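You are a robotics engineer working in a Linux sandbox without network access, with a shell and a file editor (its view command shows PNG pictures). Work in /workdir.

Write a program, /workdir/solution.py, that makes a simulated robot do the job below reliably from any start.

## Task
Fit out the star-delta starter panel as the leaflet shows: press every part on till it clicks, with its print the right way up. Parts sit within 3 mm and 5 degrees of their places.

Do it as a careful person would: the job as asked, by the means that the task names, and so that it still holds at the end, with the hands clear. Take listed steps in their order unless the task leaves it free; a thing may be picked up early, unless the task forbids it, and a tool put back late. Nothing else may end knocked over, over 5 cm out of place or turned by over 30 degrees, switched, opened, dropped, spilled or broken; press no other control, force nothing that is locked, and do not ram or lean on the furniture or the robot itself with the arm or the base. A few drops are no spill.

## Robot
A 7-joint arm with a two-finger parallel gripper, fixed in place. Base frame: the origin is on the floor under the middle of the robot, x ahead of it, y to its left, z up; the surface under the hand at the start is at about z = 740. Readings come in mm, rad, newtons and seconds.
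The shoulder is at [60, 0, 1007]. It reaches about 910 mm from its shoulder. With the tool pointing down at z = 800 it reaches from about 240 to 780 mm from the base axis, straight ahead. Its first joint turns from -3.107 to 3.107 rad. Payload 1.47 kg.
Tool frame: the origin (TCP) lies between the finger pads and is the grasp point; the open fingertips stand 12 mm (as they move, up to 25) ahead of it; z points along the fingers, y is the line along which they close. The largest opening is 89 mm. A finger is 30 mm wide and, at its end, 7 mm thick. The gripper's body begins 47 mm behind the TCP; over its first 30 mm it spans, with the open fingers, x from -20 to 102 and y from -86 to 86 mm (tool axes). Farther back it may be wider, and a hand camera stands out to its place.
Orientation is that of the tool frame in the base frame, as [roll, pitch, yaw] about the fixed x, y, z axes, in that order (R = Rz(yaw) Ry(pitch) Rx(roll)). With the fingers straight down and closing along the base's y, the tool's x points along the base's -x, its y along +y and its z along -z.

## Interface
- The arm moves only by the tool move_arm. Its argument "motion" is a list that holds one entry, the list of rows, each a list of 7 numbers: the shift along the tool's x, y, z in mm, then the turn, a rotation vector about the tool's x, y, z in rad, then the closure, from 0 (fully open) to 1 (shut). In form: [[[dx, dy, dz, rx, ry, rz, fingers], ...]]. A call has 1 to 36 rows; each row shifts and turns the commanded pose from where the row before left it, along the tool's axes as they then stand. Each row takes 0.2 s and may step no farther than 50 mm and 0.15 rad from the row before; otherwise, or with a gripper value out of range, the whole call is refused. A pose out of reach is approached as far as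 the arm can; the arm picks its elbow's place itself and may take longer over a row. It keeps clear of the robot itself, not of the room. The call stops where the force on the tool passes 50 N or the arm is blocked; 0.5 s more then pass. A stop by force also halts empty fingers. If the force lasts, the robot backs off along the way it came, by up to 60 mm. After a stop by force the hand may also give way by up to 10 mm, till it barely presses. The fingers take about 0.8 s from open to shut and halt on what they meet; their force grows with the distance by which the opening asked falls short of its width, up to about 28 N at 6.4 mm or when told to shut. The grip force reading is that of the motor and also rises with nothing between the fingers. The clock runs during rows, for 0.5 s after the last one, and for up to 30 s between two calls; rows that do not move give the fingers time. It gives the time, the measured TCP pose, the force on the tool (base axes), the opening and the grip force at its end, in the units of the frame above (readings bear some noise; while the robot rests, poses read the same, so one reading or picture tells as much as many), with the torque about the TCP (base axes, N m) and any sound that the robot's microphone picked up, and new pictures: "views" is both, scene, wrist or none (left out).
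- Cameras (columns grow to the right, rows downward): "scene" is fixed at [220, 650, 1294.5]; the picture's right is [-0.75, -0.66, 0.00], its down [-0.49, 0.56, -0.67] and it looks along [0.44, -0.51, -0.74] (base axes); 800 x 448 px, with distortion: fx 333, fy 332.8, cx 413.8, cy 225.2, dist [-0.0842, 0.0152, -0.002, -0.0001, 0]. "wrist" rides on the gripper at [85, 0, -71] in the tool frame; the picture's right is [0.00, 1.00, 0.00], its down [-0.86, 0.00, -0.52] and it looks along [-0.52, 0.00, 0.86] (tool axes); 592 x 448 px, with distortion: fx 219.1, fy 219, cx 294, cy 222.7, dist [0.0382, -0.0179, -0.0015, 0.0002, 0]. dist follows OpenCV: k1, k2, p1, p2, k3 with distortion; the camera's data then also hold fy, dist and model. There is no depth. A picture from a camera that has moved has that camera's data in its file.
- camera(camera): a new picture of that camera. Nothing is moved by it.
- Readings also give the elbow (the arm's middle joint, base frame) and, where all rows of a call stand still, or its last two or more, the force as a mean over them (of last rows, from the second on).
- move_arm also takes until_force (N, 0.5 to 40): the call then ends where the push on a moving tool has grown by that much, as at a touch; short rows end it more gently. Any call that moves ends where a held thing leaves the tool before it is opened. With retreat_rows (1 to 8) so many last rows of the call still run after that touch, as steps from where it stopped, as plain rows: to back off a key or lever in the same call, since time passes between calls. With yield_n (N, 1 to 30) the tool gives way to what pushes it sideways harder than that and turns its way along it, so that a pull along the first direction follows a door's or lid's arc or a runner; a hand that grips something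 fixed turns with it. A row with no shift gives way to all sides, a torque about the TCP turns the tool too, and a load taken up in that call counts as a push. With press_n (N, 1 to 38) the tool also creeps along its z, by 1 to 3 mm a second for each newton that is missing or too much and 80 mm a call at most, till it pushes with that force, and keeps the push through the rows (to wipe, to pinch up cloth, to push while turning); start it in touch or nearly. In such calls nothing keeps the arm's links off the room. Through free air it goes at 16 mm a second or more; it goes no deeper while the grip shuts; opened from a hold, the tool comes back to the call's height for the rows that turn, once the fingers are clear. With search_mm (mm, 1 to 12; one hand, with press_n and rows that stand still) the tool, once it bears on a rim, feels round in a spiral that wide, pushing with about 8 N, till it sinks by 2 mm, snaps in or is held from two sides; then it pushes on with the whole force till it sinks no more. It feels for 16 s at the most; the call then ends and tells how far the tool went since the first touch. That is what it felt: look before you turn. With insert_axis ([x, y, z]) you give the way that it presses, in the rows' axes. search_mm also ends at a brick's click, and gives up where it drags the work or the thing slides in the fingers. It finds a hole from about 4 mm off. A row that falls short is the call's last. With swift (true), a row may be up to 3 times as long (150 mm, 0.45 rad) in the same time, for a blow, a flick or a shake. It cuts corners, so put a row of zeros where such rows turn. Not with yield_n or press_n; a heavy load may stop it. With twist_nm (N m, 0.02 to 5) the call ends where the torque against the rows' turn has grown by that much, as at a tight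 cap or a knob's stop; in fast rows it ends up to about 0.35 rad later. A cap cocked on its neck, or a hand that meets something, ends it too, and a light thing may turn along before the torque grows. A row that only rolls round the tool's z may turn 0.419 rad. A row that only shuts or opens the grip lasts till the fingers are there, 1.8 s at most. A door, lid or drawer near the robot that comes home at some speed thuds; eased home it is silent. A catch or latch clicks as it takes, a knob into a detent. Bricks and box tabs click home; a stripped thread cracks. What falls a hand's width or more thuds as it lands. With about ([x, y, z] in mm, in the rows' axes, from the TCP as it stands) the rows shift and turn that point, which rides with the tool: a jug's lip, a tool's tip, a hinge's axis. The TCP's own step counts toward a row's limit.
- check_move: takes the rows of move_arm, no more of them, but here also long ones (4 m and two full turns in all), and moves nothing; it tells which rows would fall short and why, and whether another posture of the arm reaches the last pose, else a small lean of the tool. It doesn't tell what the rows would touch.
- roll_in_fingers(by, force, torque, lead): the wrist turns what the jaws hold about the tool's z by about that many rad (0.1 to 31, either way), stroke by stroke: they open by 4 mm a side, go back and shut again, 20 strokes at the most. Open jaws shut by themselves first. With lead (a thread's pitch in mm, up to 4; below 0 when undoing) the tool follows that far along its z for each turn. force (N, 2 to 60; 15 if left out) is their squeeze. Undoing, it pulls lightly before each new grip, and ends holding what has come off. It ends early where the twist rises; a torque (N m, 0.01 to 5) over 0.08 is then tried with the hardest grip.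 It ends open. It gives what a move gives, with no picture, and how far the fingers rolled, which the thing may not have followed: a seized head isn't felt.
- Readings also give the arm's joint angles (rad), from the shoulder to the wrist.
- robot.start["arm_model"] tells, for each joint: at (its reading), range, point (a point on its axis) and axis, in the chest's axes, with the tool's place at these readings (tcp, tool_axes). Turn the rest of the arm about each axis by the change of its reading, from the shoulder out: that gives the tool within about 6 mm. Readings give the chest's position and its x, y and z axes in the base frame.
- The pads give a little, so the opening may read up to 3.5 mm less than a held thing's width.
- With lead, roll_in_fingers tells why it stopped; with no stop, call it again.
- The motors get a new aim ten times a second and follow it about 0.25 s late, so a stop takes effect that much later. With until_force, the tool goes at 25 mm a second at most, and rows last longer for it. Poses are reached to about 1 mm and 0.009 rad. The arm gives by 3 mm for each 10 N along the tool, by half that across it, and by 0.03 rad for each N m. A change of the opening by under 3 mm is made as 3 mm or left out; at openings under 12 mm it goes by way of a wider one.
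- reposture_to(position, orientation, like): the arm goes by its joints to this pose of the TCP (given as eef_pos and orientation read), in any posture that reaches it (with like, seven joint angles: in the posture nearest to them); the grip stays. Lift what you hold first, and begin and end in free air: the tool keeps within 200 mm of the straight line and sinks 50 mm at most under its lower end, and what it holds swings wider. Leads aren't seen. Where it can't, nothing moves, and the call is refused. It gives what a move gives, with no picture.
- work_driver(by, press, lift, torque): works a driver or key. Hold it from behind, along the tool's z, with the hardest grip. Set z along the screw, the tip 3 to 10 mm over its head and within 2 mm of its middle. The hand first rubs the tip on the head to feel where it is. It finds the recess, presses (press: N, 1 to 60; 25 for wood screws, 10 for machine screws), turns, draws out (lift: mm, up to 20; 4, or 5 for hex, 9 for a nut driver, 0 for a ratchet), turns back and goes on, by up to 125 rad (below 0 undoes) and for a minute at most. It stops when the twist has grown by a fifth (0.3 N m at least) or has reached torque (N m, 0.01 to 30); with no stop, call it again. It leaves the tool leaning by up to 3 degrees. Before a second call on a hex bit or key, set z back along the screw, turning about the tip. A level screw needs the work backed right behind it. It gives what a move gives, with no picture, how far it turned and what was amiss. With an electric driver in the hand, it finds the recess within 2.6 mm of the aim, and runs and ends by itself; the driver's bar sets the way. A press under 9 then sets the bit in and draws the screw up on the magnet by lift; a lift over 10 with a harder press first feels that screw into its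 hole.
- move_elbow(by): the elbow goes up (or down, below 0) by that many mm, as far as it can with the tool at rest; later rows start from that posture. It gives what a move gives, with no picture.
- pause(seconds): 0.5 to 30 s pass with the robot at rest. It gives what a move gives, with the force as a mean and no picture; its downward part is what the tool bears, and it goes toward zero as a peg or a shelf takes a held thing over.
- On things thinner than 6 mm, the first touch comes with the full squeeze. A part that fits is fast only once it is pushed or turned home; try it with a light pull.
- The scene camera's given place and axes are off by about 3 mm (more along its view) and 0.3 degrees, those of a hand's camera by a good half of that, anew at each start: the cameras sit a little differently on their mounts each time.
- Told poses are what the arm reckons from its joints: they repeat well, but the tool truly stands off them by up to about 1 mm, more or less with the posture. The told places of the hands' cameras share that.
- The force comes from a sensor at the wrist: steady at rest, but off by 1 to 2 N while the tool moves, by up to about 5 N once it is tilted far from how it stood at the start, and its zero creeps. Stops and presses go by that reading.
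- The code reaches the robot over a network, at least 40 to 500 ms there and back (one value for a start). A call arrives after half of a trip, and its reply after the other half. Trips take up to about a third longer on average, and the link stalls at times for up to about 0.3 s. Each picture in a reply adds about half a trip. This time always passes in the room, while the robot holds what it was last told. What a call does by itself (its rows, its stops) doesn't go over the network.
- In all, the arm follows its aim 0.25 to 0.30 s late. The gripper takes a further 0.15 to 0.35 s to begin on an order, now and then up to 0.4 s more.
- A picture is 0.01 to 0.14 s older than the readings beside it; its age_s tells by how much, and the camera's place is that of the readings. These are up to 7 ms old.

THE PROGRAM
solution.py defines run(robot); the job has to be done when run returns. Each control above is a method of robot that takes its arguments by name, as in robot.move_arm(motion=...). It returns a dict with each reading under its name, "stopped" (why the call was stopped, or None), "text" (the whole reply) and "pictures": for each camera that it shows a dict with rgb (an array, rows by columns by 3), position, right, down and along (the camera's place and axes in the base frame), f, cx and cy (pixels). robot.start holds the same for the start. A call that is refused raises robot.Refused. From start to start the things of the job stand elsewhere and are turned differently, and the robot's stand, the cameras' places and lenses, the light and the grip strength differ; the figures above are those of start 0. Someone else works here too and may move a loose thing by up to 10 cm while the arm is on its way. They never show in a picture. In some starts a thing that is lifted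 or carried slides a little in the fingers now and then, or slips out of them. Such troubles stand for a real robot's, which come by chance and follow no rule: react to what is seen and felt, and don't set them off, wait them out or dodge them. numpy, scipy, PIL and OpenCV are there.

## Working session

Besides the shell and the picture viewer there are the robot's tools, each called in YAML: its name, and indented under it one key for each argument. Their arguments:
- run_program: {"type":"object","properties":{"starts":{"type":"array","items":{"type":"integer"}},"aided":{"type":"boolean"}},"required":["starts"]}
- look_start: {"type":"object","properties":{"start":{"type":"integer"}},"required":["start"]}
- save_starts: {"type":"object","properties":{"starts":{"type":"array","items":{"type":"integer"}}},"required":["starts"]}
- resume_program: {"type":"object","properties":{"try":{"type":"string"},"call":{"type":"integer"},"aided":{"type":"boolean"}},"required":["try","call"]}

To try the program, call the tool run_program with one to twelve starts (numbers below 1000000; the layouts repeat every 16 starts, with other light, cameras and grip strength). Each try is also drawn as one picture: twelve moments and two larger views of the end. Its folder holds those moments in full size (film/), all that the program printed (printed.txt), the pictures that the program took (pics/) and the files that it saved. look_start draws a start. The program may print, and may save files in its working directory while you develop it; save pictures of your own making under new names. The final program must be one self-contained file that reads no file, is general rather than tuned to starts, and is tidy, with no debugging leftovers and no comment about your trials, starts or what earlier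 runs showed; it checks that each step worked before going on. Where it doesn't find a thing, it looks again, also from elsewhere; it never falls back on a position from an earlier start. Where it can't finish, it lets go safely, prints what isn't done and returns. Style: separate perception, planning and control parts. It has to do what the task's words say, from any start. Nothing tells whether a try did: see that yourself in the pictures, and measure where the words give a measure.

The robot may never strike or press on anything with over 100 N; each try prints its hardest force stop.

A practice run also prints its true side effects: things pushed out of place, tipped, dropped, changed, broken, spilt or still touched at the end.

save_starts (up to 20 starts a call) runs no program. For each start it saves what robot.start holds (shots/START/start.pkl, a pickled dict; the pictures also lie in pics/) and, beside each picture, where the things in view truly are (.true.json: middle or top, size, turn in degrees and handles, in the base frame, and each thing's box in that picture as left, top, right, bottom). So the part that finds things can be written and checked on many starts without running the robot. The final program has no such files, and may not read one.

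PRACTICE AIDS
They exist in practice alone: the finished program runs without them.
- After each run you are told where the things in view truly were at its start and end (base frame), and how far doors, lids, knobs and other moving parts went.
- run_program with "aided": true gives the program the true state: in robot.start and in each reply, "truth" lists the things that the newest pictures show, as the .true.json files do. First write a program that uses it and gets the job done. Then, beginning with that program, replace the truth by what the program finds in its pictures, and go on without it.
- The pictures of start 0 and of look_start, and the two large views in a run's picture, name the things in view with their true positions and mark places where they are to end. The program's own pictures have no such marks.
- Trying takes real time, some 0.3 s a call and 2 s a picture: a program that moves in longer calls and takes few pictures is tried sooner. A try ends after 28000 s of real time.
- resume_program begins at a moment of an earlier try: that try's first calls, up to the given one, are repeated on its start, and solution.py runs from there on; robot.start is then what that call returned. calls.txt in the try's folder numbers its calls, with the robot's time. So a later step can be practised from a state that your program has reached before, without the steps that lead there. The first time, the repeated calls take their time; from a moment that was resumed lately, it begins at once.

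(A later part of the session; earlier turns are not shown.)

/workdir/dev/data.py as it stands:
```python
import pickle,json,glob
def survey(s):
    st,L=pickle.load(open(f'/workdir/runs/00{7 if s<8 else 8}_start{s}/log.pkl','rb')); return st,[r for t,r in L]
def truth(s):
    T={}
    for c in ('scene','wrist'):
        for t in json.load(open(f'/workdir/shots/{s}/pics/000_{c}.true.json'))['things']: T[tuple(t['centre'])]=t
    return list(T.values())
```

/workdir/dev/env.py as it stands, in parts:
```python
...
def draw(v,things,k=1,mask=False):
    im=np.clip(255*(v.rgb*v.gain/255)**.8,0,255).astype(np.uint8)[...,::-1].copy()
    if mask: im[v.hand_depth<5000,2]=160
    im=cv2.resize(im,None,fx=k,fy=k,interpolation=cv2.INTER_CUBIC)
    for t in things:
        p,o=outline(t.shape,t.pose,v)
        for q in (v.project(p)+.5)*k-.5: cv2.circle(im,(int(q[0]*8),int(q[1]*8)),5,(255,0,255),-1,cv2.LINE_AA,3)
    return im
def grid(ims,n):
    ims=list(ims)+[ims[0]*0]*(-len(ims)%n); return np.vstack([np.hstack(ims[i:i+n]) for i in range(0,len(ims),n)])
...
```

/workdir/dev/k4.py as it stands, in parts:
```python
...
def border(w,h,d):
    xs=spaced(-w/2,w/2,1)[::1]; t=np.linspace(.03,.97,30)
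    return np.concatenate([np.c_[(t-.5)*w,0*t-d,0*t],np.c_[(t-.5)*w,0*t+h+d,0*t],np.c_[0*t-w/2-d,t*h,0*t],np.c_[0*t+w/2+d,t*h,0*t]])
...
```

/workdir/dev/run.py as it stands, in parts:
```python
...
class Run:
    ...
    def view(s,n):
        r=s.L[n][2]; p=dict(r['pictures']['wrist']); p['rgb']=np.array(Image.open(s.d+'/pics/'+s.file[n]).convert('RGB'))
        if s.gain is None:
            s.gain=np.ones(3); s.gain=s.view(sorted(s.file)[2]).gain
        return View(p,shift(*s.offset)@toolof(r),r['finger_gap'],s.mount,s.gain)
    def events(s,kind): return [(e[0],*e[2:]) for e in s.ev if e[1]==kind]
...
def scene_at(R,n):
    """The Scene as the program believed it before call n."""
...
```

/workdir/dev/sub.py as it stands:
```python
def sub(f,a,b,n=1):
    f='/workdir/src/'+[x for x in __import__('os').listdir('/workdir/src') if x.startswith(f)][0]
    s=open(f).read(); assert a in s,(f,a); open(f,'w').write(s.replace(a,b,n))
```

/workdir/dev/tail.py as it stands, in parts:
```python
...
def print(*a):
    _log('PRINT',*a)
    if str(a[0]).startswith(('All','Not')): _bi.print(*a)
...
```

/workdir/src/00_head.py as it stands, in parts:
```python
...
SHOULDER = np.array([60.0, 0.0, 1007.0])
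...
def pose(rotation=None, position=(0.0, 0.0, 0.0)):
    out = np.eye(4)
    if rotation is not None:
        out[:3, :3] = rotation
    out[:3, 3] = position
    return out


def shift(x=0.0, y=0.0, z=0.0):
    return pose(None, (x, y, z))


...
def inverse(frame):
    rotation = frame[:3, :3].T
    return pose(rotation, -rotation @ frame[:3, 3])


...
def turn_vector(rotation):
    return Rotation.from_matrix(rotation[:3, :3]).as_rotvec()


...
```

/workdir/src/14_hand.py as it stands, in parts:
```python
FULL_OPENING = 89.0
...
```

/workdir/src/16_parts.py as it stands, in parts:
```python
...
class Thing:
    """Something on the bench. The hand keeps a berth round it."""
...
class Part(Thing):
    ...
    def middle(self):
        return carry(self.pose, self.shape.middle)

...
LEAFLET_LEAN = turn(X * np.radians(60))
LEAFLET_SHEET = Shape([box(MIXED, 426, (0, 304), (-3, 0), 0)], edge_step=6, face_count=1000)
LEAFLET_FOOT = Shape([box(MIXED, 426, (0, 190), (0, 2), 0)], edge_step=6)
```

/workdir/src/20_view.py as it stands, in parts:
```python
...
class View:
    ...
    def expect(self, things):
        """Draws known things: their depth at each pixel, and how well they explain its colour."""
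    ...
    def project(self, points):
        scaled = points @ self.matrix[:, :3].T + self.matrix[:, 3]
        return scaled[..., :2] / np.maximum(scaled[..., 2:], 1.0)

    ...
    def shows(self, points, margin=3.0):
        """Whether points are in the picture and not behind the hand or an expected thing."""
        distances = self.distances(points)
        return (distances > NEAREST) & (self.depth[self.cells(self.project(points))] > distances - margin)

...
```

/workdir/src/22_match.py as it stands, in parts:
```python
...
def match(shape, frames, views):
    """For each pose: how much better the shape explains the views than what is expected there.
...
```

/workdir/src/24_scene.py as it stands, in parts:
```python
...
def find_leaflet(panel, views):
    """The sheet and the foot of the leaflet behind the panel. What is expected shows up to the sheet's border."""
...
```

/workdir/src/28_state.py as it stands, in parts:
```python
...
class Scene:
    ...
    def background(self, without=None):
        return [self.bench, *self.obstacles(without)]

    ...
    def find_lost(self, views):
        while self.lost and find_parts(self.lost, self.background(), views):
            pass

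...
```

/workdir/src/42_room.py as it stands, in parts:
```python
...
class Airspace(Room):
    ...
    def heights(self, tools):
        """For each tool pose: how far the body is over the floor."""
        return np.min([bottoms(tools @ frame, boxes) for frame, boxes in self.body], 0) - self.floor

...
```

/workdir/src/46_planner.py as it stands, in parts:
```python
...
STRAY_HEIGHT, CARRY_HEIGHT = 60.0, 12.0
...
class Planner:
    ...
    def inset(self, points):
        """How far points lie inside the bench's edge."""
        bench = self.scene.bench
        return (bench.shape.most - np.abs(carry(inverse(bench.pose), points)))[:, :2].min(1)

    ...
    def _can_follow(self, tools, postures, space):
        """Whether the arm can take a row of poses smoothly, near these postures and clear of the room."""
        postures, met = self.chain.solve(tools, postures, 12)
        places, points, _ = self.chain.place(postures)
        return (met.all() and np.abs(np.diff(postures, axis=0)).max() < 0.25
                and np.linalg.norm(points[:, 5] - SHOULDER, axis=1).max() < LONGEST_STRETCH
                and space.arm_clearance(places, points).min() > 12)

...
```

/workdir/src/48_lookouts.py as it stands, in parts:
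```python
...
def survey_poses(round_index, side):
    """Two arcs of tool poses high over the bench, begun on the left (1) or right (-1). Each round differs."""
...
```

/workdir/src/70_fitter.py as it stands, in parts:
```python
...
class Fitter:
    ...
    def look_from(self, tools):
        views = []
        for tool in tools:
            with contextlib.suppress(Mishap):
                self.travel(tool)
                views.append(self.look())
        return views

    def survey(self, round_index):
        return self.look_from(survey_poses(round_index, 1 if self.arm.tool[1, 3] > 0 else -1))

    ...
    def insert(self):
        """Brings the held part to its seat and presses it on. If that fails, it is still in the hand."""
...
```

```bash
cd /workdir && grep -n "ROUND \[\(6\|7\)[0-9][0-9]\. *-1" runs/015_start38/log.txt | head -5; grep -n "ROUND \[ *\(6\|7\)[0-9][0-9]\. *-1" runs/015_start38/log.txt | head -5; sed -n '/^def crop/,/^def grid/p' dev/env.py; grep -n "^def " dev/env.py; cat > dev/n7.py <<'E'
import sys; sys.path.insert(0,'dev')
from run import *
R=Run('015_start38'); S=scene_at(R,726); ns=[n for n in R.file if 720<n<=726]; print(ns)
c=np.array([691,-164,777.]); ims=[]; ex=[]
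for n in ns+[n for n in R.file if 684<n<=688]:
    v=R.view(n); v.expect(S.background())
    if not v.shows(c[None],0)[0]: continue
    u=v.project(c[None])[0].astype(int); a=np.s_[max(u[1]-70,0):u[1]+70,max(u[0]-70,0):u[0]+70]
    ims.append(cv2.resize(np.clip(v.rgb[a],0,255).astype(np.uint8),(280,280),interpolation=cv2.INTER_CUBIC)); ex.append(cv2.resize(np.uint8(255*np.clip(v.explained[a],0,1)),(280,280))[...,None].repeat(3,2))
Image.fromarray(np.vstack([np.hstack(ims),np.hstack(ex)])).save('v/n7.png'); print(S.leaflet[0].pose.round(1))
E
python dev/n7.py; sed -n '/^class View/,$p' src/20_view.py | sed -n '1,200p' | grep -n "def expect" -A42
```

```text
def crop(v,t,n=230,show=True):
    c=carry(t.pose,t.shape.middle); u=v.project(c); s=t.shape.radius*v.lens[0,0]/max(v.distances(c),20)*1.25; k=n/(2*s)
    M=np.array([[k,0,n/2-k*u[0]],[0,k,n/2-k*u[1]]]); im=cv2.warpAffine(np.clip(255*(v.rgb*v.gain/255)**.8,0,255).astype(np.uint8)[...,::-1],M,(n,n),flags=cv2.INTER_CUBIC)
    if show:
        for q in v.project(outline(t.shape,t.pose,v)[0])@M[:,:2].T+M[:,2]: cv2.circle(im,(int(q[0]*8),int(q[1]*8)),7,(255,0,255),-1,cv2.LINE_AA,3)
    return im
class TT:
    def __init__(s,shape,pose): s.shape=shape; s.pose=pose
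5:def toolof(r): return pose(Rotation.from_euler('xyz',r['orientation']).as_matrix(),r['eef_pos'])
6:def mkviews(L,mount=np.eye(4)):
10:def draw(v,things,k=1,mask=False):
18:def grid(ims,n):
20:def crop(v,t,n=230,show=True):
[721, 722, 724, 725, 726]
74:    def expect(self, things):
75-        """Draws known things: their depth at each pixel, and how well they explain its colour."""
76-        depth = np.full((self.height, self.width), FAR_AWAY, np.float32)
77-        paint, side = np.full(depth.shape, MIXED, np.uint8), np.zeros(depth.shape, np.uint8)
78-        for thing in things:
79-            shape = thing.shape
80-            for low, high, colour, extra in zip(shape.low, shape.high, shape.paint, shape.flat * PRINT_THICKNESS):
81-                for window, hit, distance, face in self._box_hits(thing.pose, low - extra, high + extra):
82-                    hit &= distance < depth[window]
83-                    depth[window][hit], paint[window][hit] = distance[hit], colour
84-                    side[window][hit] = np.abs(thing.pose[2, face[hit]]) < 0.5
85-        self.explained = LIKENESS[paint, side, self.codes].astype(np.float16)
86-        self.plain = paint != MIXED
87-        self.depth = np.minimum(np.float16(depth), self.hand_depth)
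88-
89-    def _box_hits(self, frame, low, high):
90-        """If a box is in view: its part of the picture, the pixels whose rays hit it, where, and on which axis."""
91-        corners = carry(frame, mesh(*zip(low, high)))
92-        pixels = self.project(corners)
93-        start = np.clip(pixels.min(0), 0, (self.width, self.height)).astype(int)
94-        end = np.clip(pixels.max(0) + 2, 0, (self.width, self.height)).astype(int)
95-        if (end <= start).any() or self.distances(corners).max() < 1:
96-            return
97-        across, down = (np.float32((np.arange(start[k], end[k]) - self.lens[k, 2]) / self.lens[k, k]) for k in (0, 1))
98-        enters, leaves = [], []
99-        for (right, lower, along, eye), least, most in zip(np.float32(inverse(frame) @ self.frame), low, high):
100-            rays = right * across + (lower * down[:, None] + along)
101-            rays[rays == 0] = 1e-7
102-            first, second = np.float32(least - eye) / rays, np.float32(most - eye) / rays
103-            enters.append(np.minimum(first, second))
104-            leaves.append(np.maximum(first, second))
105-        enter = np.maximum.reduce(enters)
106-        face = (enters[1] == enter) + 2 * ((enters[2] == enter) & (enters[1] != enter))
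107-        yield np.s_[start[1]:end[1], start[0]:end[0]], (enter <= np.minimum.reduce(leaves)) & (enter > 0), enter, face
108-
109-    def project(self, points):
110-        scaled = points @ self.matrix[:, :3].T + self.matrix[:, 3]
111-        return scaled[..., :2] / np.maximum(scaled[..., 2:], 1.0)
112-
113-    def distances(self, points):
114-        return (points - self.eye) @ self.frame[:3, 2]
115-
116-    def cells(self, pixels):Traceback (most recent call last):
  File "/workdir/dev/n7.py", line 10, in <module>
    Image.fromarray(np.vstack([np.hstack(ims),np.hstack(ex)])).save('v/n7.png'); print(S.leaflet[0].pose.round(1))
                               ~~~~~~~~~^^^^^
    return _nx.concatenate(arrs, 1, dtype=dtype, casting=casting)
           ~~~~~~~~~~~~~~~^^^^^^^^^^^^^^^^^^^^^^^^^^^^^^^^^^^^^^^
ValueError: need at least one array to concatenate
```

```bash
cd /workdir && cat > dev/n7.py <<'E'
import sys; sys.path.insert(0,'dev')
from run import *
R=Run('015_start38'); S=scene_at(R,726); print(S.leaflet[0].pose.round(1), S.panel.pose[:3,3])
c=np.array([691,-164,777.]); ims=[]
for n in (724,726,686,sorted(R.file)[3]):
    if n not in R.file: continue
    v=R.view(n); v.expect(S.background()); print(n,v.project(c[None]).round(),v.shows(c[None],0), v.eye.round())
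    ims.append(draw(v,[S.leaflet[0],S.leaflet[1]]))
cv2.imwrite('v/n7.png',grid(ims,2))
E
python dev/n7.py; grep "ROUND" runs/015_start38/log.txt | sed -n '12,24p' | tr '\n' ' '; sed -n '/def shows/,/def on_edges/p' src/20_view.py
```

```text
[[  0.    0.5  -0.9 637.5]
 [ -1.    0.   -0.   22.4]
 [  0.    0.9   0.5 739.9]
 [  0.    0.    0.    1. ]] [415.34 -52.24 740.  ]
724 [[527. -78.]] [False] [ 707.   22. 1010.]
726 [[168. 301.]] [False] [ 593.  175. 1012.]
686 [[514. 167.]] [False] [561.   9. 980.]
5 [[113. -85.]] [False] [ 479. -243. 1110.]
#594 1411s ROUND [415. -52. 740.] #602 1433s ROUND [442.   0. 755.] #606 1449s ROUND [ 442. -120.  755.] #610 1464s ROUND [ 438. -172.  755.] #638 1532s ROUND [415. -52. 740.] #644 1551s ROUND [ 438. -108.  755.] #650 1569s ROUND [438. -12. 755.] #654 1585s ROUND [ 438. -160.  755.] #684 1666s ROUND [487. -92. 869.] #714 1738s ROUND [415. -52. 740.] #720 1760s ROUND [846. 128. 755.] #726 1779s ROUND [ 442. -112.  755.] #732 1799s ROUND [834. 180. 755.]     def shows(self, points, margin=3.0):
        """Whether points are in the picture and not behind the hand or an expected thing."""
        distances = self.distances(points)
        return (distances > NEAREST) & (self.depth[self.cells(self.project(points))] > distances - margin)

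    def colours(self, pixels):
        pixels = pixels.astype(np.float32)
        return cv2.remap(self.rgb.astype(np.float32), pixels[..., 0], pixels[..., 1],
                         cv2.INTER_LINEAR, borderMode=cv2.BORDER_REPLICATE) * self.gain
```

View /workdir/v/n7.png

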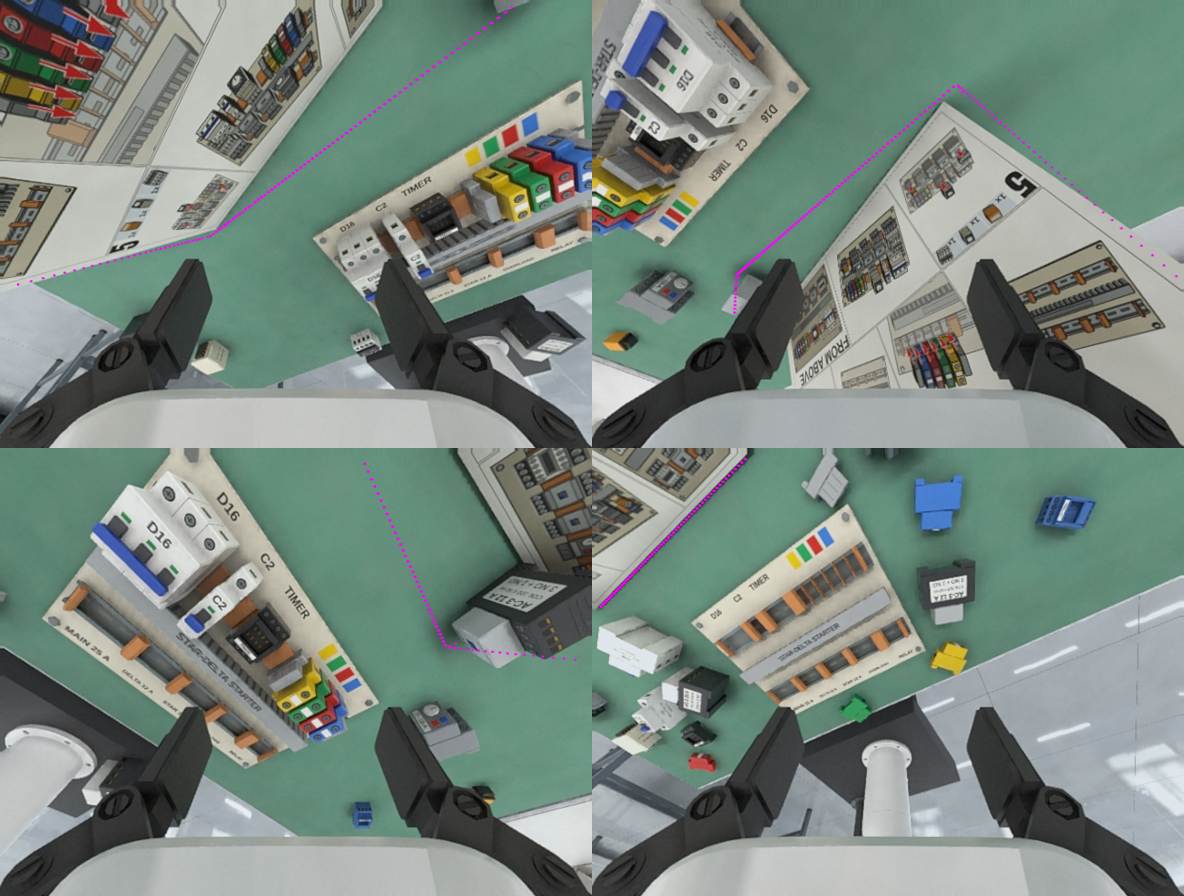

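```bash
cd /workdir; sed -n '1,88p' src/24_scene.py
```

```text
# ======================================================================
# Perception: the scene
# ======================================================================

MAP_STEP = 4.0
MAP_X, MAP_Y = np.arange(-450, 1150, MAP_STEP), np.arange(-1100, 1100, MAP_STEP)
MOUNT_SPREAD = np.array([2.0, 2.0, 3.0, 0.004, 0.004, 0.004])


def paint_map(views, paint, height):
    """How much each cell of the bench looks like a paint at that height, as a mean over the views."""
    points = mesh(MAP_X, MAP_Y, (height,))
    total, count = np.zeros(len(points)), np.zeros(len(points))
    for view in views:
        shown = np.flatnonzero(view.shows(points))
        total[shown] += LIKENESS[paint, 0][view.codes[view.cells(view.project(points[shown]))]]
        count[shown] += 1
    return (total / np.maximum(count, 1)).reshape(len(MAP_X), len(MAP_Y))


def find_bench(views):
    """The green mat, as a rectangle."""
    mat = ndimage.binary_opening(paint_map(views, MAT, BENCH_Z) > 0.5, iterations=2)
    labels, _ = ndimage.label(mat)
    rows, columns = np.nonzero(mat & (np.bincount(labels.ravel())[labels] > 2000))
    if len(rows) == 0:
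        return None
    middle, size, degrees = cv2.minAreaRect(np.float32(np.c_[MAP_X[rows], MAP_Y[columns]]))
    return Thing("bench", Shape([box(MAT, *size, (-30, 0))], edge_step=200),
                 shift(*middle, BENCH_Z) @ turn(Z * np.radians(degrees)))


def find_panel(shape, views):
    """The panel's pose, searched round the place with the most orange: its dividers."""
    orange = ndimage.uniform_filter(paint_map(views, ORANGE, BENCH_Z + 18), 60)
    row, column = np.unravel_index(ndimage.gaussian_filter(orange, 10).argmax(), orange.shape)
    frame = shift(MAP_X[row], MAP_Y[column], BENCH_Z)
    views = views_of(frame[:3, 3], views, 3)
    offsets = np.arange(-60, 61, 20)
    frame, _ = best_of(shape, frame, mesh(offsets, offsets, np.radians(np.arange(0, 180, 9))), views)
    frame, _ = max((climb(shape, frame @ turn(Z * flip), views, 8) for flip in (0, np.pi)), key=lambda f: f[1])
    frame, share = fit_edges(shape, frame, views)
    return frame if share > 0.3 else None


def fit_mount(panel, views, mount):
    """Fits the panel's pose together with the camera's place on the hand, and gives the latter."""
    spread = np.r_[20, 20, 0.3, 1e-3, 1e-3, 0.1, MOUNT_SPREAD]
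    for reach in (5, 4, 3, 2, 2):
        pivot = panel.pose[:3, 3]
        prior = np.r_[0, 0, pivot[2] - BENCH_Z, np.cross(Z, panel.pose[:3, 2])[:2], 0,
                      mount[:3, 3], turn_vector(mount)]
        normal, pull = np.diag(spread ** -2), -prior / spread ** 2
        for view in views:
            slopes, offsets, weights = edge_equations(panel.shape, panel.pose, view, reach, pivot)
            shifts, turns = slopes[:, :3], slopes[:, 3:] + np.cross(pivot - view.eye, slopes[:, :3])
            slopes = np.hstack([slopes, -shifts @ view.frame[:3, :3], -turns @ view.frame[:3, :3]])
            normal += slopes.T @ (slopes * weights[:, None])
            pull += slopes.T @ (weights * offsets)
        change = np.linalg.solve(normal, pull)
        panel.pose = shift(*change[:3]) @ turned_about(panel.pose, pivot, change[3:6])
        mount = mount @ shift(*change[6:9]) @ turn(change[9:])
        for view in views:
            view.set_mount(mount)
    return mount


def find_leaflet(panel, views):
    """The sheet and the foot of the leaflet behind the panel. What is expected shows up to the sheet's border."""
    shape, frame = LEAFLET_SHEET, panel.pose @ shift(y=240) @ LEAFLET_LEAN
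    near = [view for view in views if match(shape, frame[None], [view])[1][0] > 8000]
    offsets = np.arange(-150, 151, 30)
    frame, _ = best_of(shape, frame, mesh(offsets, offsets, np.radians(np.arange(-20, 21, 8))), near)
    frame, _ = climb(shape, frame, near, 12)
    front = np.flatnonzero((shape.edge_second[:, 2] > 0) & (shape.edge_point[:, 1] < 200))[::2]
    for step in (10, 4, 4, 1.5):
        frames = slid(frame, frame[:3, 3], step * mesh(*[np.arange(-4, 5)] * 3) / (1, 1, 300))
        contrast = np.zeros(len(frames))
        for view in views:
            inside, outside = ((shape.edge_point[front] + side * step * shape.edge_first[front])
                               @ frames[:, :3, :3].transpose(0, 2, 1) + frames[:, None, :3, 3] for side in (-1, 1))
            within, beyond = (np.float32(view.explained[view.cells(view.project(each))]) for each in (inside, outside))
            contrast += ((beyond - within) * view.shows(inside) * view.shows(outside)).sum(1)
        frame = frames[contrast.argmax()]
    return [Thing("leaflet", shape, frame, 4), Thing("leaflet's foot", LEAFLET_FOOT, frame @ inverse(LEAFLET_LEAN), 2)]
```

```bash
cd /workdir && python - <<'E'
import sys; sys.path.insert(0,'dev')
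from sub import sub
sub('24','''def find_leaflet(panel, views):
    """The sheet and the foot of the leaflet behind the panel. What is expected shows up to the sheet's border."""
    shape, frame = LEAFLET_SHEET, panel.pose @ shift(y=240) @ LEAFLET_LEAN
''','''def find_leaflet(frame, views):
    """The sheet and the foot of the leaflet, near a pose. What is expected shows up to the sheet's border."""
    shape = LEAFLET_SHEET
''')
sub('24','np.radians(np.arange(-20, 21, 8))','np.radians(np.arange(-28, 29, 8))')
sub('28','''        self.leaflet = find_leaflet(self.panel, views)
        return True
''','''        self.leaflet = find_leaflet(self.panel.pose @ shift(y=240) @ LEAFLET_LEAN, views)
        return True

    def follow_leaflet(self, views):
        """Finds the leaflet anew: it stands loose, and a falling part can shove it."""
        for view in views:
            view.expect([thing for thing in self.background() if thing not in self.leaflet])
        self.leaflet = find_leaflet(self.leaflet[0].pose, views)
''')
E
cat > dev/n8.py <<'E'
import sys,time; sys.path.insert(0,'dev')
from run import *
for name in sys.argv[1:]:
    R=Run(name); L=[l.split() for l in open(R.d+'/log.txt')]; marks=[(int(l[0][1:]),l[2]) for l in L if len(l)>2 and l[2] in('SURVEY','FIND','ROUND','FORGET','STOCK')]
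    out=[]
    for (a,k),(b,_) in zip(marks,marks[1:]):
        ns=[n for n in R.file if a<n<=b]
        if k!='SURVEY' or len(ns)<10 or len(out)>=7: continue
        S=scene_at(R,max(a,R.events('find')[0][0])); old=S.leaflet[0].pose; V=[R.view(n) for n in ns]
        t=time.time(); S.follow_leaflet(V); new=S.leaflet[0].pose; d=inverse(old@inverse(LEAFLET_LEAN))@new@inverse(LEAFLET_LEAN)
        out.append('#%d %s %.0fdeg'%(a,d[:2,3].round(),np.degrees(turn_vector(d)[2])))
        if name=='015_start38' and a>700 and len(out)<7:
            S.leaflet=S.leaflet; lost=[p for p in S.parts if 'contactor' in p.name and p.pose is None]; S.find_lost(V); out[-1]+=str([(p.name[:5],None if p.pose is None else p.middle.round()) for p in lost])
    print(name,*out,'%.1fs'%(time.time()-t),sep=' | ')
E
python dev/n8.py 015_start38 013_start{2,4,14,15,7,13} 012_start7 014_start{16,17,18,20,23,29,30,31} 2>&1 | cut -c1-900
```

```text
015_start38 | #0 [ 2. -0.] 0deg | #530 [1. 2.] 0deg | #572 [ 0. -0.] -0deg | #614 [ 0. -0.] -0deg | #688 [10. 50.] 13deg | #738 [10. 52.] 13deg[('delta', array([ 691., -168.,  777.]))] | #782 [15. 52.] 14deg | 1.8s
013_start2 | #0 [-2. -2.] 0deg | #66 [-2. -2.] -0deg | #100 [-2. -1.] -0deg | #146 [-2. -2.] -0deg | #231 [-3. -1.] -0deg | #267 [-1. -2.] -0deg | #317 [-1. -2.] 0deg | 1.8s
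013_start4 | #0 [1. 0.] 0deg | #857 [-4.  6.] 1deg | #955 [-5.  5.] 1deg | #1055 [-2.  6.] 1deg | #1149 [-5.  7.] 1deg | #1245 [-5.  6.] 1deg | #1283 [-3.  6.] 1deg | 1.3s
013_start14 | #0 [ 1. -0.] 0deg | #416 [ 0. -1.] -0deg | #460 [ 1. -0.] -0deg | #490 [-0.  0.] -0deg | #534 [ 0. -1.] -0deg | #580 [-0. -1.] -0deg | #612 [ 0. -0.] -0deg | 1.5s
013_start15 | #0 [ 1. -0.] 0deg | 1.7s
013_start7 | #0 [-2. -0.] -0deg | #184 [-2. -1.] -0deg | #224 [-2. -0.] -0deg | #260 [-1. -0.] -0deg | #438 [-4.  2.] -1deg | #562 [-3.  2.] -1deg | #607 [-2.  3.] -1deg | 1.5s
013_start13 | #0 [-1.  0.] -0deg | #706 [-0.  0.] -0deg | #775 [-2.  0.] -1deg | #817 [-0.  0.] -0deg | #853 [0. 1.] -0deg | #958 [-0.  0.] -0deg | #1000 [-1.  0.] -0deg | 1.6s
012_start7 | 1.7s
014_start16 | #0 [-1. -1.] 0deg | #32 [-0. -0.] 0deg | #56 [0. 0.] -0deg | 1.4s
014_start17 | #0 [-1. -1.] -0deg | 2.1s
014_start18 | #0 [-2.  0.] -0deg | 2.1s
014_start20 | #0 [1. 0.] 0deg | 2.3s
014_start23 | #0 [0. 0.] -0deg | 1.9s
014_start29 | #0 [ 2. -0.] 0deg | 2.1s
014_start30 | #0 [ 1. -1.] -0deg | 1.8s
014_start31 | #0 [-1. -0.] 0deg | 2.1s
```

```bash
cd /workdir && python - <<'E'
import sys; sys.path.insert(0,'dev')
from sub import sub
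sub('24','''def find_leaflet(frame, views):
    """The sheet and the foot of the leaflet, near a pose. What is expected shows up to the sheet's border."""
    shape = LEAFLET_SHEET
    near = [view for view in views if match(shape, frame[None], [view])[1][0] > 8000]
''','''def find_leaflet(frame, views):
    """The pose of the leaflet's sheet, near a given one. What is expected shows up to the sheet's border."""
    shape = LEAFLET_SHEET
    near = [view for view in views if match(shape, frame[None], [view])[1][0] > 8000]
    if len(near) < 2:
        return frame
''')
sub('24','''    return [Thing("leaflet", shape, frame, 4), Thing("leaflet's foot", LEAFLET_FOOT, frame @ inverse(LEAFLET_LEAN), 2)]
''','''    return frame
''')
sub('28','''        self.leaflet = find_leaflet(self.panel.pose @ shift(y=240) @ LEAFLET_LEAN, views)
        return True

    def follow_leaflet(self, views):
        """Finds the leaflet anew: it stands loose, and a falling part can shove it."""
        for view in views:
            view.expect([thing for thing in self.background() if thing not in self.leaflet])
        self.leaflet = find_leaflet(self.leaflet[0].pose, views)
''','''        return True

    def follow_leaflet(self, views):
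        """Finds the leaflet behind the panel, or finds it anew: it stands loose, and a falling part can shove it."""
        for view in views:
            view.expect([thing for thing in self.background() if thing not in self.leaflet])
        guess = self.leaflet[0].pose if self.leaflet else self.panel.pose @ shift(y=240) @ LEAFLET_LEAN
        frame = find_leaflet(guess, views)
        self.leaflet = [Thing("leaflet", LEAFLET_SHEET, frame, 4),
                        Thing("leaflet's foot", LEAFLET_FOOT, frame @ inverse(LEAFLET_LEAN), 2)]
''')
sub('28','''            self.panel.pose = None
            return False
        return True
''','''            self.panel.pose = None
            return False
        self.follow_leaflet(views)
        return True
''')
sub('70','''        return self.look_from(survey_poses(round_index, 1 if self.arm.tool[1, 3] > 0 else -1))
''','''        """Pictures of the whole bench."""
        self.arm.opening = FULL_OPENING
        views = self.look_from(survey_poses(round_index, 1 if self.arm.tool[1, 3] > 0 else -1))
        if self.scene.leaflet:
            self.scene.follow_leaflet(views)
        return views
''')
sub('70','''                self.arm.opening = FULL_OPENING
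                views = self.survey(round_index)
''','''                views = self.survey(round_index)
''')
sub('70','''        self.arm.opening = FULL_OPENING
        views = self.survey(next(self.rounds))
''','''        views = self.survey(next(self.rounds))
''')
E
grep -n "^class Thing" -B1 src/16_parts.py; cat dev/pl1.py | tail -42
```

```text
7-@dataclass(eq=False)
8:class Thing:
    def obstacles(s,without=None): return [s.panel,*s.leaflet,*[p for p in s.parts if p.pose is not None and p is not without]]
def load(s):
    bs,bp,pp,m,lp=R[s]; lf,P=pickle.load(open(f'/workdir/dev/parts{s}.pkl','rb')); sc=Sc(); sc.panel=Thing('p',panel_shape(),pp,1.0); sc.parts=list_parts(sc.panel)
    sc.bench=Thing('b',Shape([box(MAT,*bs[:2],(-30,0))],edge_step=200),bp); sc.leaflet=[Thing('l',LEAFLET_SHEET,lf,4),Thing('f',LEAFLET_FOOT,lf@inverse(LEAFLET_LEAN),2)]
    for p,T in zip(sc.parts,P): p.pose=T
    if P[-1] is None: sc.parts[-1].pose=shift(231,66,740)@turn(Z*.5)
    return sc
tilt=lambda T:int(round(np.degrees(np.arccos(-T[2,2]))))
if __name__=='__main__':
  st,_=survey(0); ch=Chain(st)
  for s in [int(a) for a in sys.argv[1:]] or range(16):
    sc=load(s); pl=Planner(ch,sc); q=np.array(st['joint angles']); out=[]; t0=time.time(); rows=0; n=0
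    st_=dict(low=0,n=0,H=[],E=[])
    def go(T,h,op):
        global q,rows
        sp=pl.airspace(h,op); r=h and pl.low_route(q,T,sp); st_['n']+=bool(h); st_['low']+=bool(r); r=r or pl.route(q,T,sp)
        if r is None: out.append('NOROUTE'); q=ch.plain_postures(T[None])[0][0]; return
        q=r[1]; rows+=len(r[0])
        if h: P=np.array(r[0]); st_['H']+=list(sp.heights(P)+CARRY_HEIGHT); st_['E']+=list(pl.inset(P[:,:3,3]))
    def do(h,m):
        global n,q
        p=h.part; T=p.pose@h.frame; go(raised(T,HOVER),None,(h.opening,)); n+=1
        q=ch.solve(raised(T,pl.headroom(h,T))[None],q[None],12)[0][0]
        T=p.place if m else pl.put(h)[1]
        if not m: out[-1]+=f"[{ab[sc.parts.index(p)]+' ' if h.keep_off is not None else ''}{'xyz'[np.abs(h.frame[:3,1]).argmax()]}{'' if h.square else '~'}{h.width:.0f} {tilt(p.pose@h.frame)}>{tilt(T@h.frame)}]"
        go(raised(T@h.frame,max(27,pl.headroom(h,T@h.frame))),h,()); p.pose=T; q=ch.solve(raised(T@h.frame,HOVER)[None],q[None],12)[0][0]
    out.append('')
    for p in sc.parts:
        if pl.would_be_cut_off(p):
            h=pl.hold_to_move(p,p.middle)
            if h is None: out.append('EARLYFAIL '+p.name)
            else: do(h,False)
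    for a,p in zip(ab,sc.parts):
        out.append(a+':')
        for k in range(5):
            h=pl.next_hold(p)
            if h is None: out.append('FAIL'); break
            m=h.part is p and h.for_mounting and h.keep_off is None and np.isfinite(pl.strain((p.pose@h.frame)[None],pl.room(p))[0]); do(h,m)
            if m: break
        else: out.append('LOOP')
        p.pose=p.place; p.berth=.3; p.mounted=True
    print(s,round(time.time()-t0),'s',n,'moves',rows,'rows','low %d/%d'%(st_['low'],st_['n']),'H',np.percentile(st_['H'],[25,50,75,95,100]).round(),'E',np.percentile(st_['E'],[0,2,10]).round(),' '.join(o for o in out if o.count('[')!=1 and not o.endswith(':') or o.startswith('[')),flush=True)
```

```bash
cd /workdir && python - <<'E'
import sys; sys.path.insert(0,'dev')
from sub import sub
t=open('dev/pl1.py').read()
t=t.replace("""'E',np.percentile(st_['E'],[0,2,10]).round(),' '.join(o for o in out if o.count('[')!=1 and not o.endswith(':') or o.startswith('[')),flush=True)""","""'E',np.percentile(st_['E'],[0,2,10]).round(),'high %d'%(np.array(st_['H'])>70).sum(),'risk %.1f'%np.exp(-np.array(st_['E'])/1.5/np.array(st_['H'])).sum(),[o for o in out if 'FAIL' in o or 'LOOP' in o or 'NOROUTE' in o],flush=True)""")
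open('dev/pl1.py','w').write(t)
E
(python dev/pl1.py 0 2 6 > v/a.txt & python dev/pl1.py 5 10 15 > v/b.txt; wait); cat v/a.txt v/b.txt
python - <<'E'
import sys; sys.path.insert(0,'/workdir/dev')
from sub import sub
sub('46','''# Low ways: how closely the tool keeps to an even arc round the robot, and how far that arc bulges for its length.
LOW_WAYS = ((1, 0), (1, 0.15), (1, -0.15), (1, 0.35), (0.5, 0), (0, 0))
''','''# Low ways: how closely the tool keeps to an even arc round the robot, and how far that arc bulges and
# winds for its length.
LOW_WAYS = (*itertools.product((1,), (0, 0.15, -0.15, 0.35, -0.35, 0.6), (0, 0.15, -0.15)), (0.5, 0, 0), (0, 0, 0))
''')
sub('46','''        bulges = np.linalg.norm(ends[1] - ends[0]) * np.sin(np.linspace(0, np.pi, count))
        options = []
        for pull, bulge in LOW_WAYS if met[0] else ():
            even = SHOULDER[:2] + (radii + bulge * bulges)[:, None] * np.c_[np.cos(bearings), np.sin(bearings)]
''','''        waves = np.linalg.norm(ends[1] - ends[0]) * np.sin(np.outer(np.linspace(0, np.pi, count), (1, 2)))
        options = []
        for pull, *bends in LOW_WAYS if met[0] else ():
            even = SHOULDER[:2] + (radii + waves @ bends)[:, None] * np.c_[np.cos(bearings), np.sin(bearings)]
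''')
sub('46','''            if self._can_follow(tools, postures, space):
                bounces = 1.5 * (space.heights(tools) + CARRY_HEIGHT)
                options.append(((np.exp(-self.inset(tools[:, :3, 3]) / bounces) + bounces / 3000).sum(), tools))
        if not options:
            return None
        tools = min(options, key=lambda option: option[0])[1]
        return [*tools[:-1:2], tools[-1], goal], end[0]
''','''            bounces = 1.5 * (space.heights(tools) + CARRY_HEIGHT)
            risks = np.exp(-self.inset(tools[:, :3, 3]) / bounces) + (bounces / 450) ** 2
            options.append((risks @ np.maximum(np.linalg.norm(np.gradient(tools[:, :3, 3], axis=0), axis=1), 20), tools))
        for _, tools in sorted(options, key=lambda option: option[0]):
            if self._can_follow(tools, postures, space):
                return [*tools[:-1:2], tools[-1], goal], end[0]
        return None
''')
E
cd /workdir; (python dev/pl1.py 0 2 6 > v/a.txt & python dev/pl1.py 5 10 15 > v/b.txt; wait); cat v/a.txt v/b.txt
```

```text
0 12 s 32 moves 1175 rows low 32/32 H [ 32.  33.  60.  96. 116.] E [ 28.  79. 128.] high 99 risk 45.1 []
2 14 s 37 moves 1375 rows low 37/37 H [ 32.  33.  46. 102. 116.] E [ 48.  72. 110.] high 98 risk 44.9 []
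6 14 s 35 moves 1309 rows low 35/35 H [ 32.  33.  50.  95. 116.] E [ 31.  90. 109.] high 100 risk 49.0 []
5 11 s 32 moves 1172 rows low 32/32 H [ 32.  34.  58. 102. 116.] E [ 23.  87. 129.] high 97 risk 41.2 []
10 12 s 34 moves 1338 rows low 34/34 H [ 32.  33.  46. 109. 116.] E [ 35.  86. 138.] high 108 risk 48.9 []
15 13 s 34 moves 1158 rows low 33/34 H [ 32.  34.  74. 112. 131.] E [  7.  80. 112.] high 168 risk 64.8 []
0 14 s 32 moves 1175 rows low 32/32 H [ 32.  33.  53.  95. 116.] E [ 28.  80. 139.] high 92 risk 39.3 []
2 16 s 37 moves 1375 rows low 37/37 H [ 32.  33.  34.  97. 116.] E [ 48.  77. 110.] high 90 risk 40.8 []
6 16 s 35 moves 1309 rows low 35/35 H [ 32.  33.  50.  95. 116.] E [ 31.  91. 112.] high 99 risk 45.0 []
5 13 s 32 moves 1172 rows low 32/32 H [ 32.  33.  53.  88. 116.] E [ 23.  93. 130.] high 76 risk 34.7 []
10 14 s 34 moves 1338 rows low 34/34 H [ 32.  33.  46. 102. 116.] E [ 35.  95. 141.] high 89 risk 42.8 []
15 16 s 34 moves 1158 rows low 33/34 H [ 32.  33.  61. 109. 131.] E [  7.  80. 112.] high 138 risk 60.3 []
```

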